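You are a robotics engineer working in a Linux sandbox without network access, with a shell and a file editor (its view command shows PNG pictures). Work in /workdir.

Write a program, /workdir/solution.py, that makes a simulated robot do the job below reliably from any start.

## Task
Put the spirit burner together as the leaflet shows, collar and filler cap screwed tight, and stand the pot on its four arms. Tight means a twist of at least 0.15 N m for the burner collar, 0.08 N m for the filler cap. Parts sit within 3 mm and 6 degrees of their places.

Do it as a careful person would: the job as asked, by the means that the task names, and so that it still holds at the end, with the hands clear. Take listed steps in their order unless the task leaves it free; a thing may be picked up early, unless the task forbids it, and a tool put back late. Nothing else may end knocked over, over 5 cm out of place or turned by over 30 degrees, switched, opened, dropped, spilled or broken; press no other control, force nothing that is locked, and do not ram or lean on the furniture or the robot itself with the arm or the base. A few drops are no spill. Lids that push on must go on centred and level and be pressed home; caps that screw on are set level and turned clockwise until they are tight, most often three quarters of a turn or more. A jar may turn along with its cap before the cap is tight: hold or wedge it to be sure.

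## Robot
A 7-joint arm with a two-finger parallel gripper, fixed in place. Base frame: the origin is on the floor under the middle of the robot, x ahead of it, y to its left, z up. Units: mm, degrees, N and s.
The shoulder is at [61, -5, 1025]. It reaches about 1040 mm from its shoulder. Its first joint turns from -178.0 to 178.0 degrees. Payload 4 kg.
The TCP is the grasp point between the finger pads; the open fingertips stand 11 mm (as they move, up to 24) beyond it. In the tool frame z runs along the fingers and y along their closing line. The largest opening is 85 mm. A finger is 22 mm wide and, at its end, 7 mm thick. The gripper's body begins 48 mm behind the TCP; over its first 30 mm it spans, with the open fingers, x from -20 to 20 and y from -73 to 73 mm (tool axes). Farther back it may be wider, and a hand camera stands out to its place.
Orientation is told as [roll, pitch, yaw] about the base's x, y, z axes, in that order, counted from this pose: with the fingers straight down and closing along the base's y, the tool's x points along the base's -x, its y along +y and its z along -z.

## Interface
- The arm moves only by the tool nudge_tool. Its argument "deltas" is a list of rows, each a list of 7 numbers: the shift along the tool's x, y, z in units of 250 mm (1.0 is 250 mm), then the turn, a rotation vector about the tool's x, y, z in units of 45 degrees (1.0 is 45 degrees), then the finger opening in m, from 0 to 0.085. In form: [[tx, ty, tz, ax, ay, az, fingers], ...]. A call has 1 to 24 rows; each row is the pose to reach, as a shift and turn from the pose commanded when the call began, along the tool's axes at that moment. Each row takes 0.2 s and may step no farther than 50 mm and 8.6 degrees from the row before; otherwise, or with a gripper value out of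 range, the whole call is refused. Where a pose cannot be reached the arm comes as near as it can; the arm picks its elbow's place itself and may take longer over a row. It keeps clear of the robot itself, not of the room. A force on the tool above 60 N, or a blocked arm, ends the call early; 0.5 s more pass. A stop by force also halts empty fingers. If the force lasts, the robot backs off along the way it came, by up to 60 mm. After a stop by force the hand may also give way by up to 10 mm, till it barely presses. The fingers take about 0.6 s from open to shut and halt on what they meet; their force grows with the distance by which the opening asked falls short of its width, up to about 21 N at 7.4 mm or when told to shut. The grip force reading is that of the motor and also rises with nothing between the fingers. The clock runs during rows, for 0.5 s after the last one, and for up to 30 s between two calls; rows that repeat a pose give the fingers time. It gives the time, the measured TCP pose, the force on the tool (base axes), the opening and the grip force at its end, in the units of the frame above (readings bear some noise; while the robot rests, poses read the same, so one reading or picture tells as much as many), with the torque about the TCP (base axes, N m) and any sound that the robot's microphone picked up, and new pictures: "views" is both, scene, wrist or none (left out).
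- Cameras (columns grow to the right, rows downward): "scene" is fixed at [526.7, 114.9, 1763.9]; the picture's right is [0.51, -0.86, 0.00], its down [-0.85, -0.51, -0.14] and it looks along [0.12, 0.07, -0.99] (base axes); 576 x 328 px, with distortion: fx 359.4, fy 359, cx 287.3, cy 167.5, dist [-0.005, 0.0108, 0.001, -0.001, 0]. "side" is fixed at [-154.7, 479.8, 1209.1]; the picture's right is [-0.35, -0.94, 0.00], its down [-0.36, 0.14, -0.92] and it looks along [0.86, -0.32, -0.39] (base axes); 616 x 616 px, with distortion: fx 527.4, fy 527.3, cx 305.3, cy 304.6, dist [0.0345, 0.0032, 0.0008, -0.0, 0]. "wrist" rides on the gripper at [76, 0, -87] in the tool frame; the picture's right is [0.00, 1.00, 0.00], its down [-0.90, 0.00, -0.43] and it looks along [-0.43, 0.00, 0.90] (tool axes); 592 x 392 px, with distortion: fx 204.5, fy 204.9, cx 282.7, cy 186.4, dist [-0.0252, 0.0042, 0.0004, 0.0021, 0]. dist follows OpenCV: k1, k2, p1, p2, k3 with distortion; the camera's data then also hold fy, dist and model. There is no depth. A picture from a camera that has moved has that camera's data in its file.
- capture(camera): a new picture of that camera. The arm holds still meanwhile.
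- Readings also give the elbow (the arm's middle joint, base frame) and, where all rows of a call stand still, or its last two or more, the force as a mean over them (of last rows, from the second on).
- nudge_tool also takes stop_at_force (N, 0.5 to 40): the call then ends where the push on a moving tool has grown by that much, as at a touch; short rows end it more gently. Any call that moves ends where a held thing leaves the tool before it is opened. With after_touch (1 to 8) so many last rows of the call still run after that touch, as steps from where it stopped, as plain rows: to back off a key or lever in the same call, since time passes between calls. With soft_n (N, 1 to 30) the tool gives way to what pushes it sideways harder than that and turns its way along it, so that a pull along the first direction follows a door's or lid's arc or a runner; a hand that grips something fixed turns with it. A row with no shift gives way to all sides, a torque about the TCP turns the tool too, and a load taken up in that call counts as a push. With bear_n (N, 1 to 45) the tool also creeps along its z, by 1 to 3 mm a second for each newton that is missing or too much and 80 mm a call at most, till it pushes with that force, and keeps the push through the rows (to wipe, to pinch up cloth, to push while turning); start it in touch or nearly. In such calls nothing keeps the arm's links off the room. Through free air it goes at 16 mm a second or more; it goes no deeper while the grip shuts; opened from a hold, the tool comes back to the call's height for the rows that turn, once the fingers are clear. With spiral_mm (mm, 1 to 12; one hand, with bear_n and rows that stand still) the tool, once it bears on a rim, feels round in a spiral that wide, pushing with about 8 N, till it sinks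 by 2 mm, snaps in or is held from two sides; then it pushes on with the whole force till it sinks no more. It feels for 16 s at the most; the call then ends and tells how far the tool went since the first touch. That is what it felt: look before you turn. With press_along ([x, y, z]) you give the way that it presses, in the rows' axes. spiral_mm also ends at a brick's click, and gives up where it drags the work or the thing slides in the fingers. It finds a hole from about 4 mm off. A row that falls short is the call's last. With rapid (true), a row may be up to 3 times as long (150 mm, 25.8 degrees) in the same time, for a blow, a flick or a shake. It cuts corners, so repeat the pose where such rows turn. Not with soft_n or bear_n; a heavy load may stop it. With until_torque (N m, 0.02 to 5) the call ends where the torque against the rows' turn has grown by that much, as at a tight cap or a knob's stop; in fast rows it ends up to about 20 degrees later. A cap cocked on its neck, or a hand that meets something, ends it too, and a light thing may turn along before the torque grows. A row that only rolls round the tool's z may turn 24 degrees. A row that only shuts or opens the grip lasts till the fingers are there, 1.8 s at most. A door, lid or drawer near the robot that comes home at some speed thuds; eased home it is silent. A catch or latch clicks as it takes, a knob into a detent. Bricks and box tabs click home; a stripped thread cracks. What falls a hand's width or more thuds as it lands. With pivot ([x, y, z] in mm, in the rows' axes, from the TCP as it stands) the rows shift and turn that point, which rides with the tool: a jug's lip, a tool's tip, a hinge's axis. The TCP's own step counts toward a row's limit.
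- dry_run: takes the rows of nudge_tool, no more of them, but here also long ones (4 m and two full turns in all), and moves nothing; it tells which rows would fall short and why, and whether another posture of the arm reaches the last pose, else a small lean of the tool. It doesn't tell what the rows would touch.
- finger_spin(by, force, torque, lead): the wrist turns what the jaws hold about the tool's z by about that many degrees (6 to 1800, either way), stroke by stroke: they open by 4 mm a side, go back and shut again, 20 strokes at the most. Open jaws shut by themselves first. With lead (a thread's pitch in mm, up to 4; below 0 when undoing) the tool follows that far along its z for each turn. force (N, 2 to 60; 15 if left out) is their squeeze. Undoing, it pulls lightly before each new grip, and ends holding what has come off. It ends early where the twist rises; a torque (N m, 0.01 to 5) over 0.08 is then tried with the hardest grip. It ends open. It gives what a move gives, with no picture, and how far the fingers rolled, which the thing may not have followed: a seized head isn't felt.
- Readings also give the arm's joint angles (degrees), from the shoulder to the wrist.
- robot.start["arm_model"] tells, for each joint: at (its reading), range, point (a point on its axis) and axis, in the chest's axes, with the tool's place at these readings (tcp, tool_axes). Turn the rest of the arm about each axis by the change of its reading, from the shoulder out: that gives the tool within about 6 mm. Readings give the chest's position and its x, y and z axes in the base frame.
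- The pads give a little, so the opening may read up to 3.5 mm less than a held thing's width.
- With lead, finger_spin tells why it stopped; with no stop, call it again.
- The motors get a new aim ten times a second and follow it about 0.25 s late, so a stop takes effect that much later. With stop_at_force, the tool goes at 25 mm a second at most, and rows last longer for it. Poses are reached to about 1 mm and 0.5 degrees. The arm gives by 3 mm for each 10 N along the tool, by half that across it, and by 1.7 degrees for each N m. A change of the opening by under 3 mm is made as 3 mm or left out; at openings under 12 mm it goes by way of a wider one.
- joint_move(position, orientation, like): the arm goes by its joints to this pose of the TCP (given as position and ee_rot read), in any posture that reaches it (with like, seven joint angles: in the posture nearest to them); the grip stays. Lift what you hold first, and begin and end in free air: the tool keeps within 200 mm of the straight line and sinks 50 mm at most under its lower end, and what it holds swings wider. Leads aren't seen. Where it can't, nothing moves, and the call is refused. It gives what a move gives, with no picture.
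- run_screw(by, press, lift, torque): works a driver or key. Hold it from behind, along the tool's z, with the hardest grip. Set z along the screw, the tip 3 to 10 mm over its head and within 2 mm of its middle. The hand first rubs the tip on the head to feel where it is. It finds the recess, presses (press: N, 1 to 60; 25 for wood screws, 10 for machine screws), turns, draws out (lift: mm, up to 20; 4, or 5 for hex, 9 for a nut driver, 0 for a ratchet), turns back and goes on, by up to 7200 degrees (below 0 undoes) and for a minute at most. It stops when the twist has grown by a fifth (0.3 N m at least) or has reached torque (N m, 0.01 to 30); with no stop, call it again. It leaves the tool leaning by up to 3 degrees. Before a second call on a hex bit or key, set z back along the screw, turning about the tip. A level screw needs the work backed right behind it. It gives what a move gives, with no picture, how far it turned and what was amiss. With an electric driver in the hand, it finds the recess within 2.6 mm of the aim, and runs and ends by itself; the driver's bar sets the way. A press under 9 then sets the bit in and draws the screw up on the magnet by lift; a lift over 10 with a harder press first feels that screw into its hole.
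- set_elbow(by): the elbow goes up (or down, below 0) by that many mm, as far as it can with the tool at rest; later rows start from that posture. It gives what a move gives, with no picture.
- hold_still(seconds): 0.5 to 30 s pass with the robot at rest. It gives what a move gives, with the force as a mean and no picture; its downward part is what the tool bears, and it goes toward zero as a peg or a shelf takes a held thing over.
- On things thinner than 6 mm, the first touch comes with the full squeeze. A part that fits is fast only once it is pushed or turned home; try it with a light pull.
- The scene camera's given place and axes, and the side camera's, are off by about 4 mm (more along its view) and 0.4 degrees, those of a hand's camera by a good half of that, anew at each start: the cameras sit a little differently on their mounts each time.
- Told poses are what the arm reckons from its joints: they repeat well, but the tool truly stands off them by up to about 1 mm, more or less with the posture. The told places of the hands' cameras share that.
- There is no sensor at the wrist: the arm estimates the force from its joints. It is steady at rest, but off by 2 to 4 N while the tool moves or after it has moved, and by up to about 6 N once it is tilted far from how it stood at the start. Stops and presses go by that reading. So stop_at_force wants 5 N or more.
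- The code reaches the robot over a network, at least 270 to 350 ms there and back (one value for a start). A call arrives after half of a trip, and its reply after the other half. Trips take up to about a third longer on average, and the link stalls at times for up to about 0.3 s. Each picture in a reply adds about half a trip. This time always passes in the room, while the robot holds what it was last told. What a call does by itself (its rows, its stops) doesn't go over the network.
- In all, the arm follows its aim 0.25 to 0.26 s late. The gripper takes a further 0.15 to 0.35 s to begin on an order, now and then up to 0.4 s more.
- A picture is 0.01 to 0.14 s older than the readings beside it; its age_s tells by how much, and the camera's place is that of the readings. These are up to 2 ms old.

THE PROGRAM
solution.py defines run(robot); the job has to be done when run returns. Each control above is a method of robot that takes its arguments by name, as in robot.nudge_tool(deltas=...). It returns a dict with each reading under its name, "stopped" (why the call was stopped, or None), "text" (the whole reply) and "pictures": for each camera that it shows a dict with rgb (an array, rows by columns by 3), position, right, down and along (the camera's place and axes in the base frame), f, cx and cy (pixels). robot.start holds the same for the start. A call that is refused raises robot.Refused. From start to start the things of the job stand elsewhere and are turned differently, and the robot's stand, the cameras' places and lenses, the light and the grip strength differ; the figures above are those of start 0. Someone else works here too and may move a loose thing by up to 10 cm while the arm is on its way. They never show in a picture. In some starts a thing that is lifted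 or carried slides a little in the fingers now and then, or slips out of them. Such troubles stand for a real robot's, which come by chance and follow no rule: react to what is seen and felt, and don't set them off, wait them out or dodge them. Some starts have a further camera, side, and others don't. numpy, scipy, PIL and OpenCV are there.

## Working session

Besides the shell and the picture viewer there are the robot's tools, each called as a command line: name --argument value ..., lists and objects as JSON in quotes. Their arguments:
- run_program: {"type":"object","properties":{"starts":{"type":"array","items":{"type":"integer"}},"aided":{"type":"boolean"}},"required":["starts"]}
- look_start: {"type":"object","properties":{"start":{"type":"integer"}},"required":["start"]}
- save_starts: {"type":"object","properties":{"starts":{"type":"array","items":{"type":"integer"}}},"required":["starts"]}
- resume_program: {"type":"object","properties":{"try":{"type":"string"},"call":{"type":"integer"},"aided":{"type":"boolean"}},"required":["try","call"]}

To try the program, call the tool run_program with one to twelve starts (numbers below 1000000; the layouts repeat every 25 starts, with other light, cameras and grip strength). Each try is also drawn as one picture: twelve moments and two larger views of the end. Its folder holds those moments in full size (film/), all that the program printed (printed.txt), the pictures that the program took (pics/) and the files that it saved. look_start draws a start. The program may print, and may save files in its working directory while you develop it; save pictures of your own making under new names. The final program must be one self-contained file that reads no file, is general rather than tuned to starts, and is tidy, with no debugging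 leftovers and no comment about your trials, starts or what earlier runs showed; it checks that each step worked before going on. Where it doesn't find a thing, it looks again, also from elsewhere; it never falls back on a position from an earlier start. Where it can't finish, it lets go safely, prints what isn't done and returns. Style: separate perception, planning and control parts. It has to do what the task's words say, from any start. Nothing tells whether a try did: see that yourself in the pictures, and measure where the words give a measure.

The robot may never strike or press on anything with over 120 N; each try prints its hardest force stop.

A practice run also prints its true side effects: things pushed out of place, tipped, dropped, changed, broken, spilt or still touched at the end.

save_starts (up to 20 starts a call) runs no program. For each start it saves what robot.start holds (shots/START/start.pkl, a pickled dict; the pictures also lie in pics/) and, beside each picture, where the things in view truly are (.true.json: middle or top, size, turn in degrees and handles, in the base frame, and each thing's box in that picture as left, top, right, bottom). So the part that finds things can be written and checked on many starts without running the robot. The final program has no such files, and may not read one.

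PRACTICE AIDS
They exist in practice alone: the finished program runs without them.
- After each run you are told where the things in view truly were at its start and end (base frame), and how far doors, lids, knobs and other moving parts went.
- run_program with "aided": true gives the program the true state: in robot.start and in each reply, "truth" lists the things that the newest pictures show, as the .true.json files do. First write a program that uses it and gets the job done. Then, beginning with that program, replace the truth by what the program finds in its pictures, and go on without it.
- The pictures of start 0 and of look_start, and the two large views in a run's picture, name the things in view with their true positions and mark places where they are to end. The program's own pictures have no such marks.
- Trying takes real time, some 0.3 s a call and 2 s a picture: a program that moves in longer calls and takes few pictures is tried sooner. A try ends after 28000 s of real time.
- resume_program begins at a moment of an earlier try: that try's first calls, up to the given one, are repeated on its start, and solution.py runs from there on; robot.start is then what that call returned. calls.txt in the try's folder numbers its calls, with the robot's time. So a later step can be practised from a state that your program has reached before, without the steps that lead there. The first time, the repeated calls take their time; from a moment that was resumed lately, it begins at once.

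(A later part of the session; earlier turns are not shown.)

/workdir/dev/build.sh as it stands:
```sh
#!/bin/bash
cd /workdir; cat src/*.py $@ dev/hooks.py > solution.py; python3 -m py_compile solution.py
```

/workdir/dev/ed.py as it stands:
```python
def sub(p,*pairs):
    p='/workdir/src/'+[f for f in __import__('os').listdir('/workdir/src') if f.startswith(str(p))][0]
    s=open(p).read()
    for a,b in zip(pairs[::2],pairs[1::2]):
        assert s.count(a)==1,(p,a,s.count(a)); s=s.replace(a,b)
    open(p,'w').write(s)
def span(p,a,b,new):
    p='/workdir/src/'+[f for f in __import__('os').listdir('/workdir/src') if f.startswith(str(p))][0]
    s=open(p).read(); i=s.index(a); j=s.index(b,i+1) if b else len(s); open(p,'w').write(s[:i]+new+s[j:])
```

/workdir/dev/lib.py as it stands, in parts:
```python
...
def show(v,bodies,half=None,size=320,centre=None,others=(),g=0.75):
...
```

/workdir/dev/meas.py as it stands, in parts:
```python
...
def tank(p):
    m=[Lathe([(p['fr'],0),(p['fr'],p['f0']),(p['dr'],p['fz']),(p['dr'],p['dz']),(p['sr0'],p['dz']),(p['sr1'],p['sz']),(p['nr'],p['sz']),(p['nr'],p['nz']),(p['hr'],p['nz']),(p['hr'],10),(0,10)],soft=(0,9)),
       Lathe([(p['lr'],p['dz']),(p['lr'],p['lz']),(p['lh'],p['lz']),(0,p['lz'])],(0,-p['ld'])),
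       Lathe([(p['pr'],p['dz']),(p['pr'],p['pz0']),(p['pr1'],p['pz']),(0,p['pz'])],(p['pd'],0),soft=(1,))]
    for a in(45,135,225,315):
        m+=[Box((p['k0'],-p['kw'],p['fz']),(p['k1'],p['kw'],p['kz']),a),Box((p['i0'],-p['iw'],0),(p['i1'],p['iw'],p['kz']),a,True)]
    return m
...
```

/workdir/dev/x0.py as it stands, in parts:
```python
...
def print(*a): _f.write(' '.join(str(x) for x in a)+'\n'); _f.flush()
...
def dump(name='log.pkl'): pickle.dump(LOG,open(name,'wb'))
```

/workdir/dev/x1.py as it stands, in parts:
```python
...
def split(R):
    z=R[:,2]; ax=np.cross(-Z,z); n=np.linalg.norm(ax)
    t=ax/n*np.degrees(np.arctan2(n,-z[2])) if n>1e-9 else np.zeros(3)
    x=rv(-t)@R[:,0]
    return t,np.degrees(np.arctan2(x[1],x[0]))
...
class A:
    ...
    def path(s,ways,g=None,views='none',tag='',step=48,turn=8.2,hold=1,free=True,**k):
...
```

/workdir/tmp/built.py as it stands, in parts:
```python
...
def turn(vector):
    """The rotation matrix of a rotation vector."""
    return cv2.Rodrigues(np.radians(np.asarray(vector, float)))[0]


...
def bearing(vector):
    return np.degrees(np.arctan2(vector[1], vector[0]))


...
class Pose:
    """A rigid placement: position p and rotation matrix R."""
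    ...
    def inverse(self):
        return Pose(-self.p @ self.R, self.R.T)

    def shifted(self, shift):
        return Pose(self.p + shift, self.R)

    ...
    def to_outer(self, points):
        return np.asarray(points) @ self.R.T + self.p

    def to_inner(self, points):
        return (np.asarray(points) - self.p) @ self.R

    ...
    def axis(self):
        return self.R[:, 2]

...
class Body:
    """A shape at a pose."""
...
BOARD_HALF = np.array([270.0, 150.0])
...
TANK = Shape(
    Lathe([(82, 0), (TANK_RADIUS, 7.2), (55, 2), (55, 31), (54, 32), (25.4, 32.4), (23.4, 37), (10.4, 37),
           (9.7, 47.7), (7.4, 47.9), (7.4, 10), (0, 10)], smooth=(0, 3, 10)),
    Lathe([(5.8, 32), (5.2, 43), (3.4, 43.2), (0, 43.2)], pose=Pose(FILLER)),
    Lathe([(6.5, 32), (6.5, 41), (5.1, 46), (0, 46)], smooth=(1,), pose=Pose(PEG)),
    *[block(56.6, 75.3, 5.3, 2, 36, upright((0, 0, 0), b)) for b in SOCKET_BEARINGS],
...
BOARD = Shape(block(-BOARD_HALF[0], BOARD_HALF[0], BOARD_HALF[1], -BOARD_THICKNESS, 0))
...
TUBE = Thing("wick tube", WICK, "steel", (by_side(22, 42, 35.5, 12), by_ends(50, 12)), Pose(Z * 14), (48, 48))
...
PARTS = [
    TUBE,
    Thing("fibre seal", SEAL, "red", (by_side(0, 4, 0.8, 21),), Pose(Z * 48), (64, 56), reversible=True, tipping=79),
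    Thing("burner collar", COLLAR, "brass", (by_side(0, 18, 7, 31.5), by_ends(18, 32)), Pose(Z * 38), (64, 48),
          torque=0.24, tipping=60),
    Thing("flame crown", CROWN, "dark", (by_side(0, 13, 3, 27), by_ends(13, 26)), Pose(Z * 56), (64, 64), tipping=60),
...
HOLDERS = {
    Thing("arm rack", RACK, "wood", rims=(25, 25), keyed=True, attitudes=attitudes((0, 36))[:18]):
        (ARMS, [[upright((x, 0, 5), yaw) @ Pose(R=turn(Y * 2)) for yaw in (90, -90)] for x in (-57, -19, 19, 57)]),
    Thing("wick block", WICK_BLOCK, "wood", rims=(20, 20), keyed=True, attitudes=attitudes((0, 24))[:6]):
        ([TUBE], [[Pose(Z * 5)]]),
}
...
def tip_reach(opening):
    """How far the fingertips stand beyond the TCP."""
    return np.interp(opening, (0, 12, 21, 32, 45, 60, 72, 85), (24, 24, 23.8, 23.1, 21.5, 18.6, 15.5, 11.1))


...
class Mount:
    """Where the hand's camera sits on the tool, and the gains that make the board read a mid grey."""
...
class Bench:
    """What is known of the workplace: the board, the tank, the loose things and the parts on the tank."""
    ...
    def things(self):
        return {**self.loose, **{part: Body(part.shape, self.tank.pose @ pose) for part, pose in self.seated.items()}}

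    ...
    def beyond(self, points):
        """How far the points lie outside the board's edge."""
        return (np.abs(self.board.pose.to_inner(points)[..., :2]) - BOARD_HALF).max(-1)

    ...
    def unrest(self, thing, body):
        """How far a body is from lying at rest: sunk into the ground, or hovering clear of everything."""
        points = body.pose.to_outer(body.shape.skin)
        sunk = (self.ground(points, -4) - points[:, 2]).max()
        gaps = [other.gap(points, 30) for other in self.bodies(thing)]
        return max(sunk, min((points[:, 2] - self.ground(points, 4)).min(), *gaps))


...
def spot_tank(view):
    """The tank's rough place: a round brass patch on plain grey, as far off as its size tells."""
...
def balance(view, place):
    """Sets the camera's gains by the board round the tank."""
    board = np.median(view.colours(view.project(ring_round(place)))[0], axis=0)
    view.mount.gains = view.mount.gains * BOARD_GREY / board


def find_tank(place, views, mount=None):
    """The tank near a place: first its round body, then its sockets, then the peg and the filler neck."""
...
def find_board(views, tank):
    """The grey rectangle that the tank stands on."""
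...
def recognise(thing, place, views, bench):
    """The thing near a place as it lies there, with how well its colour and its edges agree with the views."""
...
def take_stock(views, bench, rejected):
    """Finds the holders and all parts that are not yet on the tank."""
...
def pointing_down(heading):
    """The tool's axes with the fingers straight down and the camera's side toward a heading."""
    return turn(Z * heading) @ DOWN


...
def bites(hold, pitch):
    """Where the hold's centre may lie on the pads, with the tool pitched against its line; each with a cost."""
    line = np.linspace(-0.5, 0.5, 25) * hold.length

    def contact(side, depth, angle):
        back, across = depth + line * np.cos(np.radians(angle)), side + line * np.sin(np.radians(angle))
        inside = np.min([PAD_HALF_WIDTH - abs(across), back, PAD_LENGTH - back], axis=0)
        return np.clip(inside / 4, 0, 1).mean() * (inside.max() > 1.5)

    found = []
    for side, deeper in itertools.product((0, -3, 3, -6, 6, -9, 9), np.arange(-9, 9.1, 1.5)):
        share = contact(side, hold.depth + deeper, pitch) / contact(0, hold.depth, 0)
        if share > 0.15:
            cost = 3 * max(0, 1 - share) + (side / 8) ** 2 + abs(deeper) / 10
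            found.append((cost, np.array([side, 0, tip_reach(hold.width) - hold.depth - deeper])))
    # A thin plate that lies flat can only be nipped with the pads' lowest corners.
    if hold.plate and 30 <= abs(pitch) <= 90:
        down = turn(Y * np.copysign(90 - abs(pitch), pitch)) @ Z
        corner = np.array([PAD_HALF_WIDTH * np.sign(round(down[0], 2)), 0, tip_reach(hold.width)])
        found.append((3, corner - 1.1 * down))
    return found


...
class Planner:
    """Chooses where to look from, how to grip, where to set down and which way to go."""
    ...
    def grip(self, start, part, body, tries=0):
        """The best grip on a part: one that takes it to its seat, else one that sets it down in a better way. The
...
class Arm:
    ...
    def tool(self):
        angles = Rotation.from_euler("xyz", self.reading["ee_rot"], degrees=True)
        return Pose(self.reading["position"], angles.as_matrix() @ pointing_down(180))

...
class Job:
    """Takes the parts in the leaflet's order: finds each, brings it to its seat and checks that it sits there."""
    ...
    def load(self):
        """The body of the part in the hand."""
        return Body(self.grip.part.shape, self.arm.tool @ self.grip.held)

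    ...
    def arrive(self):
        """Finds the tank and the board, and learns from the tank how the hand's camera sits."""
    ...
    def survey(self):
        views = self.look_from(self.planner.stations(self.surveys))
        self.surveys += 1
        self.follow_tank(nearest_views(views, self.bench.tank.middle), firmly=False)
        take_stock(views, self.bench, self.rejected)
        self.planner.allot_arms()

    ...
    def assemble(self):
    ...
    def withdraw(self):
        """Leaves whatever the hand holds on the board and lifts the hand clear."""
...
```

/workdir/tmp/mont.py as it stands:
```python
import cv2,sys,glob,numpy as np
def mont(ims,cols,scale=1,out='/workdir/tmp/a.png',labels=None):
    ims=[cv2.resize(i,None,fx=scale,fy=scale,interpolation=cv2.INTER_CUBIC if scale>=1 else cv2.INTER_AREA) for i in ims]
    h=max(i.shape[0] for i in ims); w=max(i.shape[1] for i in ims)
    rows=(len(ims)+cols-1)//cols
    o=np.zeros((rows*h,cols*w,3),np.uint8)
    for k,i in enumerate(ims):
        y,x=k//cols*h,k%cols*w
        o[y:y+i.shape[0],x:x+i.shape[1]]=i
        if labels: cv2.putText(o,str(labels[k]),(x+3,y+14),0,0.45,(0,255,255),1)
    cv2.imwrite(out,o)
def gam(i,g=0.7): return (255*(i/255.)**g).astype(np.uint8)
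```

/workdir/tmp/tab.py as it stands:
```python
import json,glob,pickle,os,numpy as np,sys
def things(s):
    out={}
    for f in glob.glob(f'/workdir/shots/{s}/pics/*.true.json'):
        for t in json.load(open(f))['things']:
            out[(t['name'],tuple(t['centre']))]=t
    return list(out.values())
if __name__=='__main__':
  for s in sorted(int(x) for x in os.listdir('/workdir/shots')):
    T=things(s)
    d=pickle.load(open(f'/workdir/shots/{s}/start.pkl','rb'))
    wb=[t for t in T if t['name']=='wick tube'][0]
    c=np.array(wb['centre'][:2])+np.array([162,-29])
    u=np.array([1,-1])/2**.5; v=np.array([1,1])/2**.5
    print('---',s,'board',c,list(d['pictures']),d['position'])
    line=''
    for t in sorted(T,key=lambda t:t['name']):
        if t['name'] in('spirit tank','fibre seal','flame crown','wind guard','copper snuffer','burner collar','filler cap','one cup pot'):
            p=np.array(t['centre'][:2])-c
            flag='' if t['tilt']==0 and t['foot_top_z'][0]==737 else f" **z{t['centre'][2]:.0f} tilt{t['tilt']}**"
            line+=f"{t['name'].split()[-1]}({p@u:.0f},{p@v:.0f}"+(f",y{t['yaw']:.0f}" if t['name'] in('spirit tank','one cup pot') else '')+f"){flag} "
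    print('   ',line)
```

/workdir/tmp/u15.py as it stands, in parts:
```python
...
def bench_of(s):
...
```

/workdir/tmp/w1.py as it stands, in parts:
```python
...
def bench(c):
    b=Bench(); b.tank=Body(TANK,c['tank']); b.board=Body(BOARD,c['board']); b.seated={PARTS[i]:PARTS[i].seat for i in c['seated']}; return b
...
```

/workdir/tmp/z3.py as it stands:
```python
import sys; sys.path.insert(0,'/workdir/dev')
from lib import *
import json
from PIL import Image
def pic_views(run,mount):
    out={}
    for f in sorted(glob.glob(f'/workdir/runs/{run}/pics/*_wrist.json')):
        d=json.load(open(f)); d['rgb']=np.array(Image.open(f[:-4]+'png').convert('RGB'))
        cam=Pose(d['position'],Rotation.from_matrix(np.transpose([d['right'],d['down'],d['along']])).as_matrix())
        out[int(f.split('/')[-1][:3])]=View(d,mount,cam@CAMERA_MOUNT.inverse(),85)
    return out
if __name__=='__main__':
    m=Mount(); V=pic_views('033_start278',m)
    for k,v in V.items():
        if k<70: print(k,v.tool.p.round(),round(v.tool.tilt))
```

```bash
cd /workdir/tmp && cat > z4.py <<'E'
from z3 import *
m=Mount(); V=pic_views('033_start278',m); print([ (k,V[k].tool.p.round()) for k in V if 69<k<100])
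views=[V[k] for k in (3,4,5,7,8,12)]
place=spot_tank(views[0]); balance(views[0],place); b=Bench(); b.tank=find_tank(place,views,m); b.board=find_board(views,b.tank)
print(b.tank.pose.p,b.board.pose.p,b.board.pose.yaw,m.pose.p)
take_stock([V[k] for k in (13,15,16,17,19,20,21,23)],b,collections.defaultdict(list))
p=PARTS[1]; del b.loose[TUBE]; b.stowed.discard(TUBE); b.seated[TUBE]=TUBE.seat
pl=Planner(b); ims=[]; out=[]
for ks in ((45,47,48),(61,63,64)):
    vs=[V[k] for k in ks]; body,share,sup=recognise(p,b.loose[p].middle,vs,b)
    print(b.board.pose.to_inner(body.middle),body.pose.tilt,body.pose.axis@b.board.pose.R,share,sup,b.unrest(p,body))
    t0=time.time(); g=pl.grip(vs[-1].tool,p,body,1); print(g and (g.goal,g.held.p,g.held.tilt,g.opening),time.time()-t0)
    ims+=[show(v,[body],half=30) for v in vs]; out.append(body.pose)
cv2.imwrite('a.png',np.vstack([np.hstack(ims[:3]),np.hstack(ims[3:])]))
pickle.dump((b.tank.pose,b.board.pose,{t.name:x.pose for t,x in b.loose.items()},out),open('z4.pkl','wb'))
E
python3 z4.py
```

```text
[(70, array([284., 413., 951.])), (71, array([451., 534., 950.])), (73, array([545., 439., 950.])), (74, array([639., 346., 951.])), (75, array([733., 251., 949.])), (76, array([428., 245., 791.])), (78, array([465., 235., 792.])), (79, array([413., 297., 791.])), (80, array([414., 221., 793.])), (85, array([455., 260., 788.])), (91, array([455., 283., 800.])), (92, array([469., 203., 800.])), (93, array([479., 269., 800.])), (95, array([455., 256., 788.]))]
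[562.97 350.98 737.7 ] [525.52 325.65 737.7 ] 135.05297692666275 [ 76.5    0.74 -88.22]
[  5.31 153.46  -2.23] 58.78572813862876 [-0.02  0.85  0.52] 0.7446634769439697 0.827966308066972 0.22191261124669381
None 3.9509918689727783
[  5.41 153.42  -2.6 ] 59.008163880685856 [-0.02  0.86  0.51] 0.752154529094696 0.7969741417790382 0.6035464633862375
None 3.582545757293701
```

View /workdir/tmp/a.png

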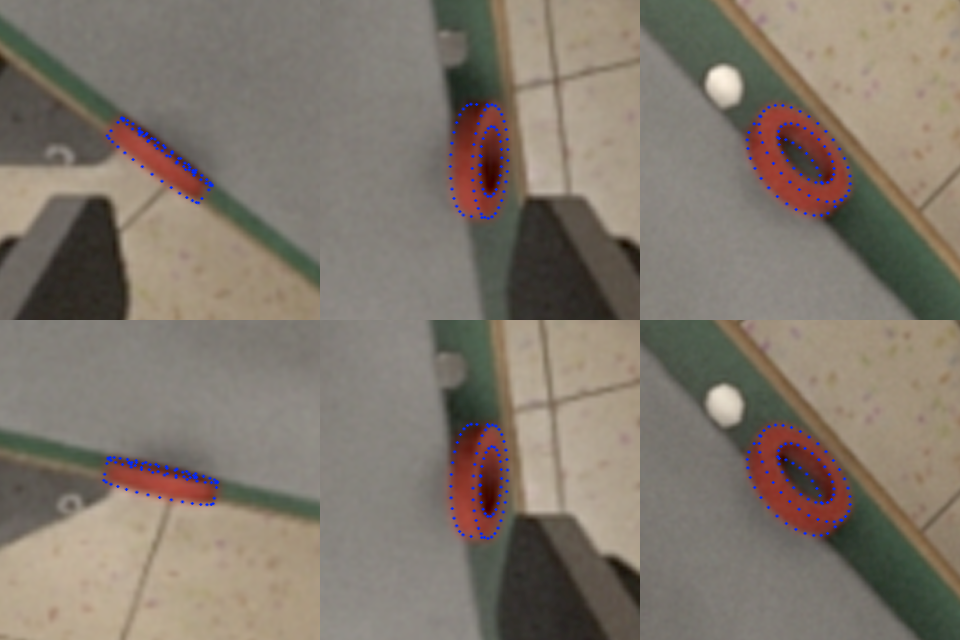

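```bash
cd /workdir/tmp && grep -c "no room to grip" ../runs/*/log.txt ../runs/*/printed.txt | grep -v ':0' | tr '\n' ' '; echo; for r in ../runs/0{2[0-9],1[5-9]}_start{3,28,103,128,153,178,203,228,253}; do [ -f $r/log.txt ] && (echo $r; grep -A2 "FOUND fibre" $r/log.txt | grep -v '^  #' | head -4 | cut -c1-120); done; cat > z5.py <<'E'
import sys; sys.path.insert(0,'/workdir/dev')
from lib import *
tank,board,L,out=pickle.load(open('z4.pkl','rb'))
b=Bench(); b.tank=Body(TANK,tank); b.board=Body(BOARD,board)
for t in PARTS+list(HOLDERS):
    if t.name in L: b.loose[t]=Body(t.shape,L[t.name])
b.seated[TUBE]=TUBE.seat; p=PARTS[1]; start=Pose((413,297,791),pointing_down(30))
for dy in map(float,sys.argv[1].split(',')):
  for dz in map(float,sys.argv[2].split(',')):
    pl=Planner(b); body=Body(p.shape,out[0].shifted(board.R@(0,dy,dz))); b.loose[p]=body
    g=pl.grip(start,p,body,1)
    if g: 
        tool=body.pose@g.held.inverse(); c=g.held.to_outer(Z*2)
        print(dy,dz,g.goal,'pitch',round(180-g.held.tilt,1),'side %.1f depth %.1f'%(c[0],tip_reach(21)-c[2]),'tool axis',(tool.axis@board.R).round(2),g.opening,flush=True)
    else: print(dy,dz,None,flush=True)
E
export OMP_NUM_THREADS=1 OPENBLAS_NUM_THREADS=1; python3 z5.py -2,-1,0,0.5,1,2 -1,0,1
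```

```text
../runs/017_start0/log.txt:9 ../runs/019_start134/log.txt:1 ../runs/020_start145/log.txt:1 ../runs/020_start168/log.txt:3 ../runs/021_start173/log.txt:1 ../runs/022_start211/log.txt:3 ../runs/029_start250/log.txt:1 ../runs/029_start259/log.txt:5 ../runs/033_start278/printed.txt:2 
../runs/022_start203
   FOUND fibre seal err [ 0.2 -0.5  0.9] tilt 58/59 0.75 0.81
   grip board [10.93  0.   18.62] 105.00 21 35
--
   FOUND fibre seal err [ 0.5 -0.3 -0.3] tilt 0/0 0.83 0.94
../runs/029_start253
   FOUND fibre seal err [ 0.3 -1.1  0.5] tilt 58/59 0.72 0.84
   grip board [10.93  0.   18.62] 105.00 21 29
--
   FOUND fibre seal err [ 0.7 -1.9 -0.7] tilt 0/0 0.84 0.88
../runs/016_start3
   FOUND fibre seal err [ 0.4 -2.2  1.5] tilt 61/59 0.69 0.80
   grip False [10.93  0.   21.62] 105.00 35 heading 45.18 lean [-10.13  10.06   0.  ]
../runs/019_start128
   FOUND fibre seal err [-0.1 -0.9 -0.2] tilt 59/59 0.74 0.75
   grip board [10.85  0.   20.37] 112.50 21 35
--
   FOUND fibre seal err [ 0.4 -0.3 -0.4] tilt 0/0 0.84 0.93
-2.0 -1.0 None
-2.0 0.0 None
-2.0 1.0 board pitch 75.0 side 9.0 depth 1.2 tool axis [-0.49  0.2  -0.85] 29
-1.0 -1.0 None
-1.0 0.0 None
-1.0 1.0 board pitch 60.0 side 9.0 depth 1.2 tool axis [ 0.22  0.01 -0.97] 35
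0.0 -1.0 None
0.0 0.0 None
0.0 1.0 board pitch 67.5 side 9.0 depth 1.2 tool axis [-0.    0.15 -0.99] 29
0.5 -1.0 board pitch 67.5 side 9.0 depth 4.2 tool axis [-0.    0.15 -0.99] 35
0.5 0.0 board pitch 67.5 side 9.0 depth 4.2 tool axis [-0.    0.15 -0.99] 35
0.5 1.0 board pitch 67.5 side 9.0 depth 1.2 tool axis [-0.    0.15 -0.99] 35
1.0 -1.0 board pitch 67.5 side 9.0 depth 2.7 tool axis [-0.    0.15 -0.99] 35
1.0 0.0 board pitch 67.5 side 9.0 depth 2.7 tool axis [-0.    0.15 -0.99] 35
1.0 1.0 board pitch 67.5 side 9.0 depth 2.7 tool axis [-0.    0.15 -0.99] 35
2.0 -1.0 board pitch 67.5 side 9.0 depth 2.7 tool axis [-0.    0.15 -0.99] 35
2.0 0.0 board pitch 67.5 side 9.0 depth 2.7 tool axis [-0.    0.15 -0.99] 35
2.0 1.0 board pitch 67.5 side 9.0 depth 2.7 tool axis [-0.    0.15 -0.99] 35
```

```bash
cd /workdir/runs && for r in 019_start134 020_start145 020_start168 021_start173 022_start211 029_start250 029_start259; do echo "== $r"; grep -v '^  #' $r/log.txt | grep -B1 "no room to grip" | grep FOUND | head -3 | cut -c1-120;  grep -v '^  #' $r/log.txt | grep -c "DROP\|left the tool"; done; cd ../tmp; python3 tab.py | grep -v '^---' | head -25 | grep -o '[a-z]*([-0-9,y]*) \*\*[^*]*\*\*' | tr '\n' ' '
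```

```text
== 019_start134
   FOUND pot arm 4 err [-97.5 190.8 -64.5] tilt 91/2 !!! 0.07 0.95
0
== 020_start145
   FOUND pot arm 2 err [-3.7 16.6 -0.3] tilt 90/90 !!! 0.51 0.48
7
== 020_start168
   FOUND pot arm 1 err [ 0.4  0.8 -0.2] tilt 90/90 0.74 0.82
   FOUND pot arm 1 err [ 0.6  0.7 -0.2] tilt 90/90 0.75 0.83
   FOUND pot arm 1 err [ 0.6  0.7 -0.2] tilt 90/90 0.71 0.82
6
== 021_start173
   FOUND wick tube err [ -2.5 -85.6 -59.6] tilt 95/0 !!! 0.43 0.49
3
== 022_start211
   FOUND pot err [-4.4  0.8  4.4] tilt 90/93 !!! 0.62 0.42
   FOUND pot err [-2.6 -0.2  1.6] tilt 94/93 0.63 0.46
   FOUND pot err [-3.6  0.7  4.1] tilt 91/93 0.62 0.43
2
== 029_start250
   FOUND wick tube err [ 528.5 -223.5  -11.4] tilt 92/90 !!! 0.39 0.41
3
== 029_start259
   FOUND wick tube err [ 0.3  0.6 -1.9] tilt 87/90 0.34 0.47
   FOUND wick tube err [ 0.1  1.  -1.6] tilt 89/90 0.35 0.50
   FOUND wick tube err [ 0.2 -0.6  0.1] tilt 93/90 0.43 0.48
5
seal(-276,130) **z734 tilt49** collar(-282,-134) **z740 tilt29** seal(-5,-153) **z734 tilt59** collar(-293,132) **z740 tilt90** collar(-282,-73) **z741 tilt30** snuffer(18,163) **z745 tilt0** cap(-111,196) **z735 tilt180** cap(-153,166) **z735 tilt88** collar(-283,-62) **z741 tilt29** cap(-155,170) **z735 tilt0** snuffer(71,170) **z737 tilt84** cap(-143,163) **z735 tilt0** crown(-95,168) **z731 tilt0** snuffer(-87,168) **z745 tilt0** seal(-274,-33) **z734 tilt55** cap(83,168) **z735 tilt0** collar(-283,-65) **z740 tilt28** cap(14,167) **z735 tilt0** seal(-274,36) **z735 tilt62** collar(-292,-120) **z740 tilt90** snuffer(74,187) **z735 tilt100** seal(-283,-31) **z727 tilt0** crown(-105,163) **z737 tilt31** cap(106,167) **z735 tilt0** snuffer(-134,180) **z735 tilt100** seal(6,-153) **z735 tilt57** collar(-281,-91) **z741 tilt31** seal(-282,-6) **z727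 tilt0** seal(-246,156) **z734 tilt58** cap(-23,199) **z735 tilt180** snuffer(-53,172) **z745 tilt0** collar(-289,-1) **z740 tilt90** snuffer(-134,200) **z735 tilt100** seal(-285,-142) **z727 tilt0** cap(-73,189) **z735 tilt180** crown(-144,166) **z738 tilt89** 
```

```bash
cd /workdir/tmp && cat > z6.py <<'E'
from u15 import *
import collections
p=PARTS[1]
for s in range(25):
    ts=[t for t in things(s) if t['name']=='fibre seal']
    if not ts or ts[0]['tilt']<20: continue
    t=ts[0]; b=bench_of(s); b.loose.pop(TUBE); b.stowed.discard(TUBE); b.seated[TUBE]=TUBE.seat
    c=b.board.pose.to_inner(np.array(t['centre'])); k=np.argmax(np.abs(c[:2])-BOARD_HALF); n=np.eye(3)[k]*np.sign(c[k]); a=np.radians(t['tilt'])
    z=-12+10.5*np.sin(a)+2*np.cos(a); o=(2-z*np.cos(a))/np.sin(a); c[k]=np.sign(c[k])*(BOARD_HALF[k]+o); c[2]=z
    res=[]; rs=np.random.RandomState(s)
    for do,dz in [(0,0),(-0.7,-0.5),(-1.5,-1),(-2.2,-0.5),(1,0)][int(sys.argv[1])::2]:
        R=turn(Z*(bearing(n)+rs.uniform(-2,2)))@turn(Y*t['tilt'])
        body=Body(p.shape,b.board.pose@Pose(c+n*do+Z*dz-R@p.shape.middle,R)); b.loose[p]=body; t0=time.time()
        g=Planner(b).grip(Pose((500,300,800),pointing_down(30)),p,body,1)
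        cc=g and g.held.to_outer(Z*2)
        res.append(f"{do}: "+(f"p{180-g.held.tilt:.0f} side {cc[0]:.1f} depth {tip_reach(21)-cc[2]:.1f} cl{(body.pose@g.held.inverse()).R[2,1]:.2f}" if g else 'None')+f" {time.time()-t0:.0f}s")
    print(s,t['tilt'],round(o,1),' | '.join(res),flush=True)
E
export OMP_NUM_THREADS=1 OPENBLAS_NUM_THREADS=1; (python3 z6.py 0 > z1a.txt & python3 z6.py 1 > z1b.txt; wait); cat z1a.txt z1b.txt
python3 - <<'E'
import sys; sys.path.insert(0,'/workdir/dev')
from ed import *
sub(5,'''itertools.product((0, -3, 3, -6, 6, -9, 9), np.arange(-9, 9.1, 1.5)):''','''itertools.product((0, -3, 3, -6, 6, -9, 9, -10, 10, -11, 11), np.arange(-9, 9.1, 1.5)):''',
'''(side / 8) ** 2 + abs(deeper) / 10''','''(side / 8) ** 2 + 2 * max(0, abs(side) - 9) + abs(deeper) / 10''')
E
echo after; (python3 z6.py 0 > z1a.txt & python3 z6.py 1 > z1b.txt; wait); cat z1a.txt z1b.txt
```

```text
1 49 5.1 0: p52 side 9.0 depth 2.7 cl-0.00 3s | -1.5: p52 side 9.0 depth 4.2 cl-0.00 2s | 1: p60 side 9.0 depth 2.7 cl-0.00 2s
3 59 3.5 0: p67 side 9.0 depth 2.7 cl-0.00 2s | -1.5: None 4s | 1: p67 side 9.0 depth 2.7 cl-0.00 2s
10 55 4.0 0: p67 side 9.0 depth 1.2 cl-0.00 2s | -1.5: p12 side 0.0 depth -0.3 cl-0.00 6s | 1: p67 side 9.0 depth 2.7 cl-0.00 2s
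12 62 3.2 0: p52 side 9.0 depth 1.2 cl-0.23 2s | -1.5: None 3s | 1: p75 side 9.0 depth 2.7 cl-0.00 1s
17 57 3.8 0: p67 side 9.0 depth 2.7 cl-0.00 1s | -1.5: p16 side 0.0 depth -0.3 cl-0.00 3s | 1: p67 side 9.0 depth 2.7 cl-0.00 2s
19 58 3.6 0: p82 side -9.0 depth 7.2 cl0.00 2s | -1.5: None 2s | 1: p82 side -9.0 depth 2.7 cl0.00 1s
1 49 5.1 -0.7: p52 side 9.0 depth 2.7 cl-0.00 3s | -2.2: None 6s
3 59 3.5 -0.7: None 3s | -2.2: None 3s
10 55 4.0 -0.7: p22 side 3.0 depth -0.3 cl0.00 4s | -2.2: p4 side -3.0 depth -0.3 cl-0.00 7s
12 62 3.2 -0.7: None 3s | -2.2: None 3s
17 57 3.8 -0.7: p22 side 0.0 depth -0.3 cl-0.00 3s | -2.2: None 4s
19 58 3.6 -0.7: None 2s | -2.2: None 2s
after
1 49 5.1 0: p52 side 9.0 depth 2.7 cl-0.00 3s | -1.5: p52 side 9.0 depth 4.2 cl-0.00 3s | 1: p60 side 9.0 depth 2.7 cl-0.00 3s
3 59 3.5 0: p67 side 9.0 depth 2.7 cl-0.00 2s | -1.5: p67 side 11.0 depth 1.2 cl-0.00 3s | 1: p67 side 9.0 depth 2.7 cl-0.00 2s
10 55 4.0 0: p67 side 9.0 depth 1.2 cl-0.00 2s | -1.5: p67 side 11.0 depth 2.7 cl-0.00 4s | 1: p67 side 9.0 depth 2.7 cl-0.00 2s
12 62 3.2 0: p75 side 10.0 depth 2.7 cl-0.00 2s | -1.5: p67 side 11.0 depth 1.2 cl-0.00 2s | 1: p75 side 9.0 depth 2.7 cl-0.00 1s
17 57 3.8 0: p67 side 9.0 depth 2.7 cl-0.00 2s | -1.5: p60 side 10.0 depth 2.7 cl-0.00 3s | 1: p67 side 9.0 depth 2.7 cl-0.00 2s
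19 58 3.6 0: p82 side -9.0 depth 7.2 cl0.00 2s | -1.5: p75 side -11.0 depth 2.7 cl0.00 3s | 1: p82 side -9.0 depth 2.7 cl0.00 2s
1 49 5.1 -0.7: p52 side 9.0 depth 2.7 cl-0.00 3s | -2.2: p52 side 10.0 depth 1.2 cl-0.00 4s
3 59 3.5 -0.7: p67 side 10.0 depth 2.7 cl-0.00 3s | -2.2: p67 side 11.0 depth 5.7 cl-0.00 2s
10 55 4.0 -0.7: p67 side 10.0 depth 2.7 cl-0.00 3s | -2.2: p52 side 11.0 depth 1.2 cl-0.00 4s
12 62 3.2 -0.7: p75 side 10.0 depth 5.7 cl-0.00 2s | -2.2: None 3s
17 57 3.8 -0.7: p67 side 10.0 depth 2.7 cl-0.00 2s | -2.2: p67 side 11.0 depth 4.2 cl-0.00 3s
19 58 3.6 -0.7: p82 side -10.0 depth 7.2 cl0.00 2s | -2.2: p75 side -11.0 depth 1.2 cl-0.42 2s
```

```bash
cd /workdir && cat > dev/e13.py <<'E'


# ---- shallow-bite experiment: the planner is told that the board is larger than it is
_ground=Bench.ground
_grip=Planner.grip
def grip(self,start,part,body,tries=0):
    Bench.ground=lambda s,points,margin=0: _ground(s,points,margin+1.6)
    try: g=_grip(self,start,part,body,tries)
    finally: Bench.ground=_ground
    if g and part is PARTS[1]:
        c=g.held.to_outer(Z*2); print('   BITE side',c[0],'depth',tip_reach(21)-c[2],'out',self.bench.beyond(body.middle))
    return g
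Planner.grip=grip
def run(robot):
    job=Job(robot)
    job.arrive(); job.survey(); job.done=set(PARTS[2:])
    try: job.assemble()
    except Stuck as e: print('STUCK',e)
    job.withdraw()
E
dev/build.sh dev/e13.py && echo built
```

```text
built
```

run_program --starts '[3,12,19,17,10,278,287,269]' --aided true

```text
start 3: the program ran to its end; ended at 204 s after 59 calls; force stops 0; side effects: none; picture: runs/034_start3/film.png
truly, at the start (base frame, mm): spirit tank middle [561.0, 350.0, 761.0], turned -50.0 degrees; wick tube middle [361.0, 354.0, 767.0], turned -45.0 degrees; fibre seal middle [411.0, 220.0, 734.0], turned -32.0 degrees; flame crown middle [441.0, 431.0, 743.0], turned -37.0 degrees; wind guard middle [389.0, 556.0, 756.0], turned 157.0 degrees; copper snuffer middle [392.0, 406.0, 757.0], turned -96.0 degrees; pot arm middle [558.0, 193.0, 779.0], turned -135.0 degrees; pot arm middle [585.0, 166.0, 779.0], turned -135.0 degrees; pot arm middle [612.0, 139.0, 779.0], turned -135.0 degrees; pot arm middle [639.0, 113.0, 779.0], turned -135.0 degrees; one cup pot middle [720.0, 235.0, 778.0], turned 34.0 degrees; burner collar middle [229.0, 430.0, 740.0], turned 59.0 degrees; filler cap middle [402.0, 326.0, 747.0], turned 101.0 degrees; arm rack middle [583.0, 138.0, 749.0], turned -45.0 degrees; wick block middle [361.0, 354.0, 747.0], turned -45.0 degrees; grey work board middle [523.0, 325.0, 731.0], turned -45.0 degrees
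truly, at the end (base frame, mm): spirit tank middle [561.0, 350.0, 761.0], turned -50.0 degrees; wick tube middle [561.0, 350.0, 776.0], turned -65.0 degrees; fibre seal middle [561.0, 350.0, 787.0], turned 27.0 degrees; flame crown middle [441.0, 431.0, 743.0], turned -37.0 degrees; wind guard middle [389.0, 556.0, 756.0], turned 157.0 degrees; copper snuffer middle [392.0, 406.0, 757.0], turned -96.0 degrees; pot arm middle [558.0, 193.0, 779.0], turned -135.0 degrees; pot arm middle [585.0, 166.0, 779.0], turned -135.0 degrees; pot arm middle [612.0, 140.0, 779.0], turned -135.0 degrees; pot arm middle [639.0, 113.0, 779.0], turned -135.0 degrees; one cup pot middle [720.0, 235.0, 778.0], turned 34.0 degrees; burner collar middle [229.0, 430.0, 740.0], turned 59.0 degrees; filler cap middle [402.0, 326.0, 747.0], turned 101.0 degrees; wick block middle [361.0, 354.0, 747.0], turned -45.0 degrees; grey work board middle [523.0, 325.0, 731.0], turned -45.0 degrees; carrier stem middle [350.0, 633.0, 820.0], turned -45.0 degrees

start 12: the program ran to its end; ended at 203 s after 59 calls; force stops 0; side effects: none; picture: runs/034_start12/film.png
truly, at the start (base frame, mm): spirit tank middle [600.0, 395.0, 761.0], turned 57.0 degrees; wick tube middle [396.0, 389.0, 767.0], turned -45.0 degrees; fibre seal middle [390.0, 579.0, 735.0], turned -124.0 degrees; flame crown middle [573.0, 554.0, 743.0], turned -50.0 degrees; wind guard middle [408.0, 494.0, 756.0], turned -102.0 degrees; copper snuffer middle [449.0, 357.0, 757.0], turned -168.0 degrees; pot arm middle [593.0, 229.0, 779.0], turned -135.0 degrees; pot arm middle [620.0, 202.0, 779.0], turned -135.0 degrees; pot arm middle [647.0, 175.0, 779.0], turned -135.0 degrees; pot arm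 middle [674.0, 148.0, 779.0], turned -135.0 degrees; one cup pot middle [746.0, 279.0, 778.0], turned -37.0 degrees; burner collar middle [299.0, 438.0, 746.0], turned -144.0 degrees; filler cap middle [520.0, 544.0, 747.0], turned -162.0 degrees; small tea glass middle [251.0, 541.0, 764.0], turned -45.0 degrees; small tea glass middle [191.0, 601.0, 764.0], turned -45.0 degrees; wick block middle [396.0, 389.0, 747.0], turned -45.0 degrees
truly, at the end (base frame, mm): spirit tank middle [600.0, 395.0, 761.0], turned 57.0 degrees; wick tube middle [601.0, 396.0, 776.0], turned -64.0 degrees; fibre seal middle [601.0, 395.0, 787.0], turned -140.0 degrees; flame crown middle [573.0, 554.0, 743.0], turned -50.0 degrees; wind guard middle [408.0, 494.0, 756.0], turned -102.0 degrees; copper snuffer middle [449.0, 357.0, 757.0], turned -168.0 degrees; pot arm middle [594.0, 229.0, 779.0], turned -135.0 degrees; pot arm middle [620.0, 202.0, 779.0], turned -135.0 degrees; pot arm middle [647.0, 175.0, 779.0], turned -135.0 degrees; pot arm middle [674.0, 148.0, 779.0], turned -135.0 degrees; one cup pot middle [746.0, 279.0, 778.0], turned -37.0 degrees; burner collar middle [299.0, 438.0, 746.0], turned -144.0 degrees; filler cap middle [520.0, 544.0, 747.0], turned -162.0 degrees; wick block middle [396.0, 389.0, 747.0], turned -45.0 degrees; grey work board middle [559.0, 361.0, 731.0], turned -45.0 degrees; carrier stem middle [385.0, 668.0, 820.0], turned -45.0 degrees

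start 19: the program ran to its end; ended at 213 s after 61 calls; force stops 0; side effects: none; picture: runs/034_start19/film.png
truly, at the start (base frame, mm): spirit tank middle [628.0, 280.0, 761.0], turned 41.0 degrees; wick tube middle [396.0, 247.0, 767.0], turned -45.0 degrees; fibre seal middle [494.0, 502.0, 734.0], turned -33.0 degrees; flame crown middle [580.0, 409.0, 743.0], turned 170.0 degrees; wind guard middle [346.0, 351.0, 756.0], turned -59.0 degrees; copper snuffer middle [489.0, 310.0, 757.0], turned 54.0 degrees; pot arm middle [593.0, 87.0, 779.0], turned -135.0 degrees; pot arm middle [620.0, 60.0, 779.0], turned -135.0 degrees; pot arm middle [647.0, 33.0, 779.0], turned -135.0 degrees; pot arm middle [674.0, 6.0, 779.0], turned -135.0 degrees; one cup pot middle [746.0, 138.0, 778.0], turned -37.0 degrees; burner collar middle [281.0, 295.0, 746.0], turned 132.0 degrees; filler cap middle [451.0, 236.0, 747.0], turned -160.0 degrees; arm rack middle [619.0, 32.0, 749.0], turned -45.0 degrees
truly, at the end (base frame, mm): spirit tank middle [628.0, 280.0, 761.0], turned 41.0 degrees; wick tube middle [628.0, 281.0, 776.0], turned -64.0 degrees; fibre seal middle [628.0, 280.0, 787.0], turned 58.0 degrees; flame crown middle [580.0, 409.0, 743.0], turned 170.0 degrees; wind guard middle [346.0, 351.0, 756.0], turned -59.0 degrees; copper snuffer middle [489.0, 310.0, 757.0], turned 54.0 degrees; pot arm middle [594.0, 87.0, 779.0], turned -135.0 degrees; pot arm middle [620.0, 60.0, 779.0], turned -135.0 degrees; pot arm middle [647.0, 33.0, 779.0], turned -135.0 degrees; pot arm middle [674.0, 7.0, 779.0], turned -135.0 degrees; one cup pot middle [746.0, 138.0, 778.0], turned -37.0 degrees; burner collar middle [281.0, 295.0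, 746.0], turned 132.0 degrees; filler cap middle [451.0, 236.0, 747.0], turned -160.0 degrees; grey work board middle [559.0, 219.0, 731.0], turned -45.0 degrees; burner leaflet middle [781.0, 477.0, 858.0], turned -39.0 degrees; arm rack middle [619.0, 32.0, 749.0], turned -45.0 degrees

start 17: the program ran to its end; ended at 212 s after 59 calls; force stops 0; side effects: none; picture: runs/034_start17/film.png
truly, at the start (base frame, mm): spirit tank middle [612.0, 272.0, 761.0], turned -45.0 degrees; wick tube middle [431.0, 283.0, 767.0], turned -45.0 degrees; fibre seal middle [489.0, 142.0, 735.0], turned 137.0 degrees; flame crown middle [666.0, 387.0, 743.0], turned 132.0 degrees; wind guard middle [470.0, 451.0, 756.0], turned 146.0 degrees; copper snuffer middle [625.0, 476.0, 735.0], turned 141.0 degrees; pot arm middle [629.0, 122.0, 779.0], turned -135.0 degrees; pot arm middle [656.0, 96.0, 779.0], turned -135.0 degrees; pot arm middle [682.0, 69.0, 779.0], turned -135.0 degrees; pot arm middle [709.0, 42.0, 779.0], turned -135.0 degrees; one cup pot middle [773.0, 193.0, 778.0], turned -3.0 degrees; burner collar middle [356.0, 323.0, 746.0], turned 134.0 degrees; filler cap middle [553.0, 164.0, 747.0], turned -164.0 degrees; wick block middle [431.0, 283.0, 747.0], turned -45.0 degrees; small tea glass middle [286.0, 435.0, 764.0], turned -45.0 degrees; small tea glass middle [350.0, 499.0, 764.0], turned -45.0 degrees
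truly, at the end (base frame, mm): spirit tank middle [612.0, 272.0, 761.0], turned -45.0 degrees; wick tube middle [612.0, 272.0, 776.0], turned -61.0 degrees; fibre seal middle [612.0, 273.0, 787.0], turned 97.0 degrees; flame crown middle [666.0, 387.0, 743.0], turned 132.0 degrees; wind guard middle [470.0, 451.0, 756.0], turned 145.0 degrees; copper snuffer middle [625.0, 476.0, 735.0], turned 141.0 degrees; pot arm middle [629.0, 123.0, 779.0], turned -135.0 degrees; pot arm middle [656.0, 96.0, 779.0], turned -135.0 degrees; pot arm middle [683.0, 69.0, 779.0], turned -135.0 degrees; pot arm middle [710.0, 42.0, 779.0], turned -135.0 degrees; one cup pot middle [773.0, 193.0, 778.0], turned -3.0 degrees; burner collar middle [392.0, 396.0, 746.0], turned 125.0 degrees; filler cap middle [553.0, 164.0, 747.0], turned -164.0 degrees; arm rack middle [654.0, 67.0, 749.0], turned -45.0 degrees; grey work board middle [594.0, 255.0, 731.0], turned -45.0 degrees; wick block middle [431.0, 283.0, 747.0], turned -45.0 degrees

start 10: the program ran to its end; ended at 211 s after 59 calls; force stops 0; side effects: none; picture: runs/034_start10/film.png
truly, at the start (base frame, mm): spirit tank middle [612.0, 202.0, 761.0], turned -45.0 degrees; wick tube middle [431.0, 212.0, 767.0], turned -45.0 degrees; fibre seal middle [376.0, 354.0, 734.0], turned -120.0 degrees; flame crown middle [504.0, 148.0, 743.0], turned 160.0 degrees; wind guard middle [512.0, 366.0, 756.0], turned -98.0 degrees; copper snuffer middle [650.0, 363.0, 745.0], turned -26.0 degrees; pot arm middle [629.0, 52.0, 779.0], turned -135.0 degrees; pot arm middle [656.0, 25.0, 779.0], turned -135.0 degrees; pot arm middle [682.0, -2.0, 779.0], turned -135.0 degrees; pot arm middle [709.0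, -29.0, 779.0], turned -135.0 degrees; one cup pot middle [780.0, 97.0, 778.0], turned -128.0 degrees; burner collar middle [540.0, 93.0, 746.0], turned -135.0 degrees; filler cap middle [771.0, 243.0, 735.0], turned -167.0 degrees; wick block middle [431.0, 212.0, 747.0], turned -45.0 degrees; grey work board middle [594.0, 184.0, 731.0], turned -45.0 degrees; arm rack middle [654.0, -4.0, 749.0], turned -45.0 degrees
truly, at the end (base frame, mm): spirit tank middle [612.0, 202.0, 761.0], turned -45.0 degrees; wick tube middle [612.0, 202.0, 776.0], turned -60.0 degrees; fibre seal middle [612.0, 201.0, 787.0], turned -120.0 degrees; flame crown middle [504.0, 148.0, 743.0], turned 160.0 degrees; wind guard middle [512.0, 366.0, 756.0], turned -98.0 degrees; copper snuffer middle [650.0, 363.0, 745.0], turned -26.0 degrees; pot arm middle [629.0, 52.0, 779.0], turned -135.0 degrees; pot arm middle [656.0, 25.0, 779.0], turned -135.0 degrees; pot arm middle [683.0, -2.0, 779.0], turned -135.0 degrees; pot arm middle [709.0, -29.0, 779.0], turned -135.0 degrees; one cup pot middle [780.0, 97.0, 778.0], turned -128.0 degrees; burner collar middle [540.0, 93.0, 746.0], turned -135.0 degrees; filler cap middle [771.0, 243.0, 735.0], turned -167.0 degrees; wick block middle [432.0, 212.0, 747.0], turned -45.0 degrees; grey work board middle [594.0, 184.0, 731.0], turned -45.0 degrees; carrier stem middle [421.0, 491.0, 820.0], turned -45.0 degrees

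start 278: the program ran to its end; ended at 208 s after 60 calls; force stops 0; side effects: none; picture: runs/034_start278/film.png
truly, at the start (base frame, mm): spirit tank middle [561.0, 350.0, 761.0], turned -50.0 degrees; wick tube middle [361.0, 354.0, 767.0], turned -45.0 degrees; fibre seal middle [411.0, 220.0, 734.0], turned -32.0 degrees; flame crown middle [441.0, 431.0, 743.0], turned -37.0 degrees; wind guard middle [389.0, 556.0, 756.0], turned 157.0 degrees; copper snuffer middle [392.0, 406.0, 757.0], turned -96.0 degrees; pot arm middle [558.0, 193.0, 779.0], turned -135.0 degrees; pot arm middle [585.0, 166.0, 779.0], turned -135.0 degrees; pot arm middle [612.0, 139.0, 779.0], turned -135.0 degrees; pot arm middle [639.0, 113.0, 779.0], turned -135.0 degrees; one cup pot middle [720.0, 235.0, 778.0], turned 34.0 degrees; burner collar middle [229.0, 430.0, 740.0], turned 59.0 degrees; filler cap middle [402.0, 326.0, 747.0], turned 101.0 degrees; arm rack middle [583.0, 138.0, 749.0], turned -45.0 degrees; dry tag middle [798.0, -76.0, 767.0], turned 45.0 degrees; clean tag middle [826.0, -105.0, 767.0], turned 45.0 degrees
truly, at the end (base frame, mm): spirit tank middle [561.0, 350.0, 761.0], turned -50.0 degrees; wick tube middle [561.0, 350.0, 776.0], turned -65.0 degrees; fibre seal middle [561.0, 350.0, 787.0], turned 23.0 degrees; flame crown middle [441.0, 431.0, 743.0], turned -37.0 degrees; wind guard middle [389.0, 556.0, 756.0], turned 157.0 degrees; copper snuffer middle [392.0, 406.0, 757.0], turned -96.0 degrees; pot arm middle [558.0, 193.0, 779.0], turned -135.0 degrees; pot arm middle [585.0, 166.0, 779.0], turned -135.0 degrees; pot arm middle [612.0, 140.0, 779.0], turned -135.0 degrees; pot arm middle [639.0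, 113.0, 779.0], turned -135.0 degrees; one cup pot middle [720.0, 235.0, 778.0], turned 34.0 degrees; burner collar middle [229.0, 430.0, 740.0], turned 59.0 degrees; filler cap middle [402.0, 326.0, 747.0], turned 101.0 degrees; wick block middle [361.0, 353.0, 747.0], turned -45.0 degrees; grey work board middle [523.0, 325.0, 731.0], turned -45.0 degrees; carrier stem middle [350.0, 633.0, 820.0], turned -45.0 degrees

start 287: the program ran to its end; ended at 211 s after 59 calls; force stops 0; side effects: none; picture: runs/034_start287/film.png
truly, at the start (base frame, mm): spirit tank middle [600.0, 395.0, 761.0], turned 57.0 degrees; wick tube middle [396.0, 389.0, 767.0], turned -45.0 degrees; fibre seal middle [390.0, 579.0, 735.0], turned -124.0 degrees; flame crown middle [573.0, 554.0, 743.0], turned -50.0 degrees; wind guard middle [408.0, 494.0, 756.0], turned -102.0 degrees; copper snuffer middle [449.0, 357.0, 757.0], turned -168.0 degrees; pot arm middle [593.0, 229.0, 779.0], turned -135.0 degrees; pot arm middle [620.0, 202.0, 779.0], turned -135.0 degrees; pot arm middle [647.0, 175.0, 779.0], turned -135.0 degrees; pot arm middle [674.0, 148.0, 779.0], turned -135.0 degrees; one cup pot middle [746.0, 279.0, 778.0], turned -37.0 degrees; burner collar middle [299.0, 438.0, 746.0], turned -144.0 degrees; filler cap middle [520.0, 544.0, 747.0], turned -162.0 degrees; wick block middle [396.0, 389.0, 747.0], turned -45.0 degrees; grey work board middle [559.0, 361.0, 731.0], turned -45.0 degrees; arm rack middle [619.0, 173.0, 749.0], turned -45.0 degrees
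truly, at the end (base frame, mm): spirit tank middle [600.0, 395.0, 761.0], turned 57.0 degrees; wick tube middle [600.0, 396.0, 776.0], turned -62.0 degrees; fibre seal middle [601.0, 396.0, 787.0], turned -133.0 degrees; flame crown middle [573.0, 554.0, 743.0], turned -50.0 degrees; wind guard middle [408.0, 494.0, 756.0], turned -102.0 degrees; copper snuffer middle [449.0, 357.0, 757.0], turned -168.0 degrees; pot arm middle [594.0, 229.0, 779.0], turned -135.0 degrees; pot arm middle [620.0, 202.0, 779.0], turned -135.0 degrees; pot arm middle [647.0, 175.0, 779.0], turned -135.0 degrees; pot arm middle [674.0, 148.0, 779.0], turned -135.0 degrees; one cup pot middle [746.0, 279.0, 778.0], turned -37.0 degrees; burner collar middle [299.0, 438.0, 746.0], turned -144.0 degrees; filler cap middle [520.0, 544.0, 747.0], turned -162.0 degrees; wick block middle [396.0, 389.0, 747.0], turned -45.0 degrees; grey work board middle [559.0, 361.0, 731.0], turned -45.0 degrees; carrier stem middle [385.0, 668.0, 820.0], turned -45.0 degrees

start 269: the program ran to its end; ended at 209 s after 61 calls; force stops 0; side effects: none; picture: runs/034_start269/film.png
truly, at the start (base frame, mm): spirit tank middle [628.0, 280.0, 761.0], turned 41.0 degrees; wick tube middle [396.0, 247.0, 767.0], turned -45.0 degrees; fibre seal middle [494.0, 502.0, 734.0], turned -33.0 degrees; flame crown middle [580.0, 409.0, 743.0], turned 170.0 degrees; wind guard middle [346.0, 351.0, 756.0], turned -59.0 degrees; copper snuffer middle [489.0, 310.0, 757.0], turned 54.0 degrees; pot arm middle [593.0, 87.0, 779.0], turned -135.0 degrees; pot arm middle [620.0, 60.0, 779.0], turned -135.0 degrees; pot arm middle [647.0, 33.0, 779.0], turned -135.0 degrees; pot arm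 middle [674.0, 6.0, 779.0], turned -135.0 degrees; one cup pot middle [746.0, 138.0, 778.0], turned -37.0 degrees; burner collar middle [281.0, 295.0, 746.0], turned 132.0 degrees; filler cap middle [451.0, 236.0, 747.0], turned -160.0 degrees; small tea glass middle [251.0, 400.0, 764.0], turned -45.0 degrees; small tea glass middle [191.0, 460.0, 764.0], turned -45.0 degrees; small tea glass middle [315.0, 463.0, 764.0], turned -45.0 degrees
truly, at the end (base frame, mm): spirit tank middle [628.0, 280.0, 761.0], turned 41.0 degrees; wick tube middle [629.0, 280.0, 776.0], turned -64.0 degrees; fibre seal middle [628.0, 280.0, 787.0], turned 60.0 degrees; flame crown middle [580.0, 409.0, 743.0], turned 170.0 degrees; wind guard middle [346.0, 351.0, 756.0], turned -59.0 degrees; copper snuffer middle [489.0, 310.0, 757.0], turned 54.0 degrees; pot arm middle [594.0, 87.0, 779.0], turned -135.0 degrees; pot arm middle [620.0, 60.0, 779.0], turned -135.0 degrees; pot arm middle [647.0, 33.0, 779.0], turned -135.0 degrees; pot arm middle [674.0, 7.0, 779.0], turned -135.0 degrees; one cup pot middle [746.0, 138.0, 778.0], turned -37.0 degrees; burner collar middle [281.0, 295.0, 746.0], turned 132.0 degrees; filler cap middle [451.0, 236.0, 747.0], turned -160.0 degrees; grey work board middle [559.0, 219.0, 731.0], turned -45.0 degrees; burner leaflet middle [781.0, 477.0, 858.0], turned -39.0 degrees; arm rack middle [619.0, 32.0, 749.0], turned -45.0 degrees
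```

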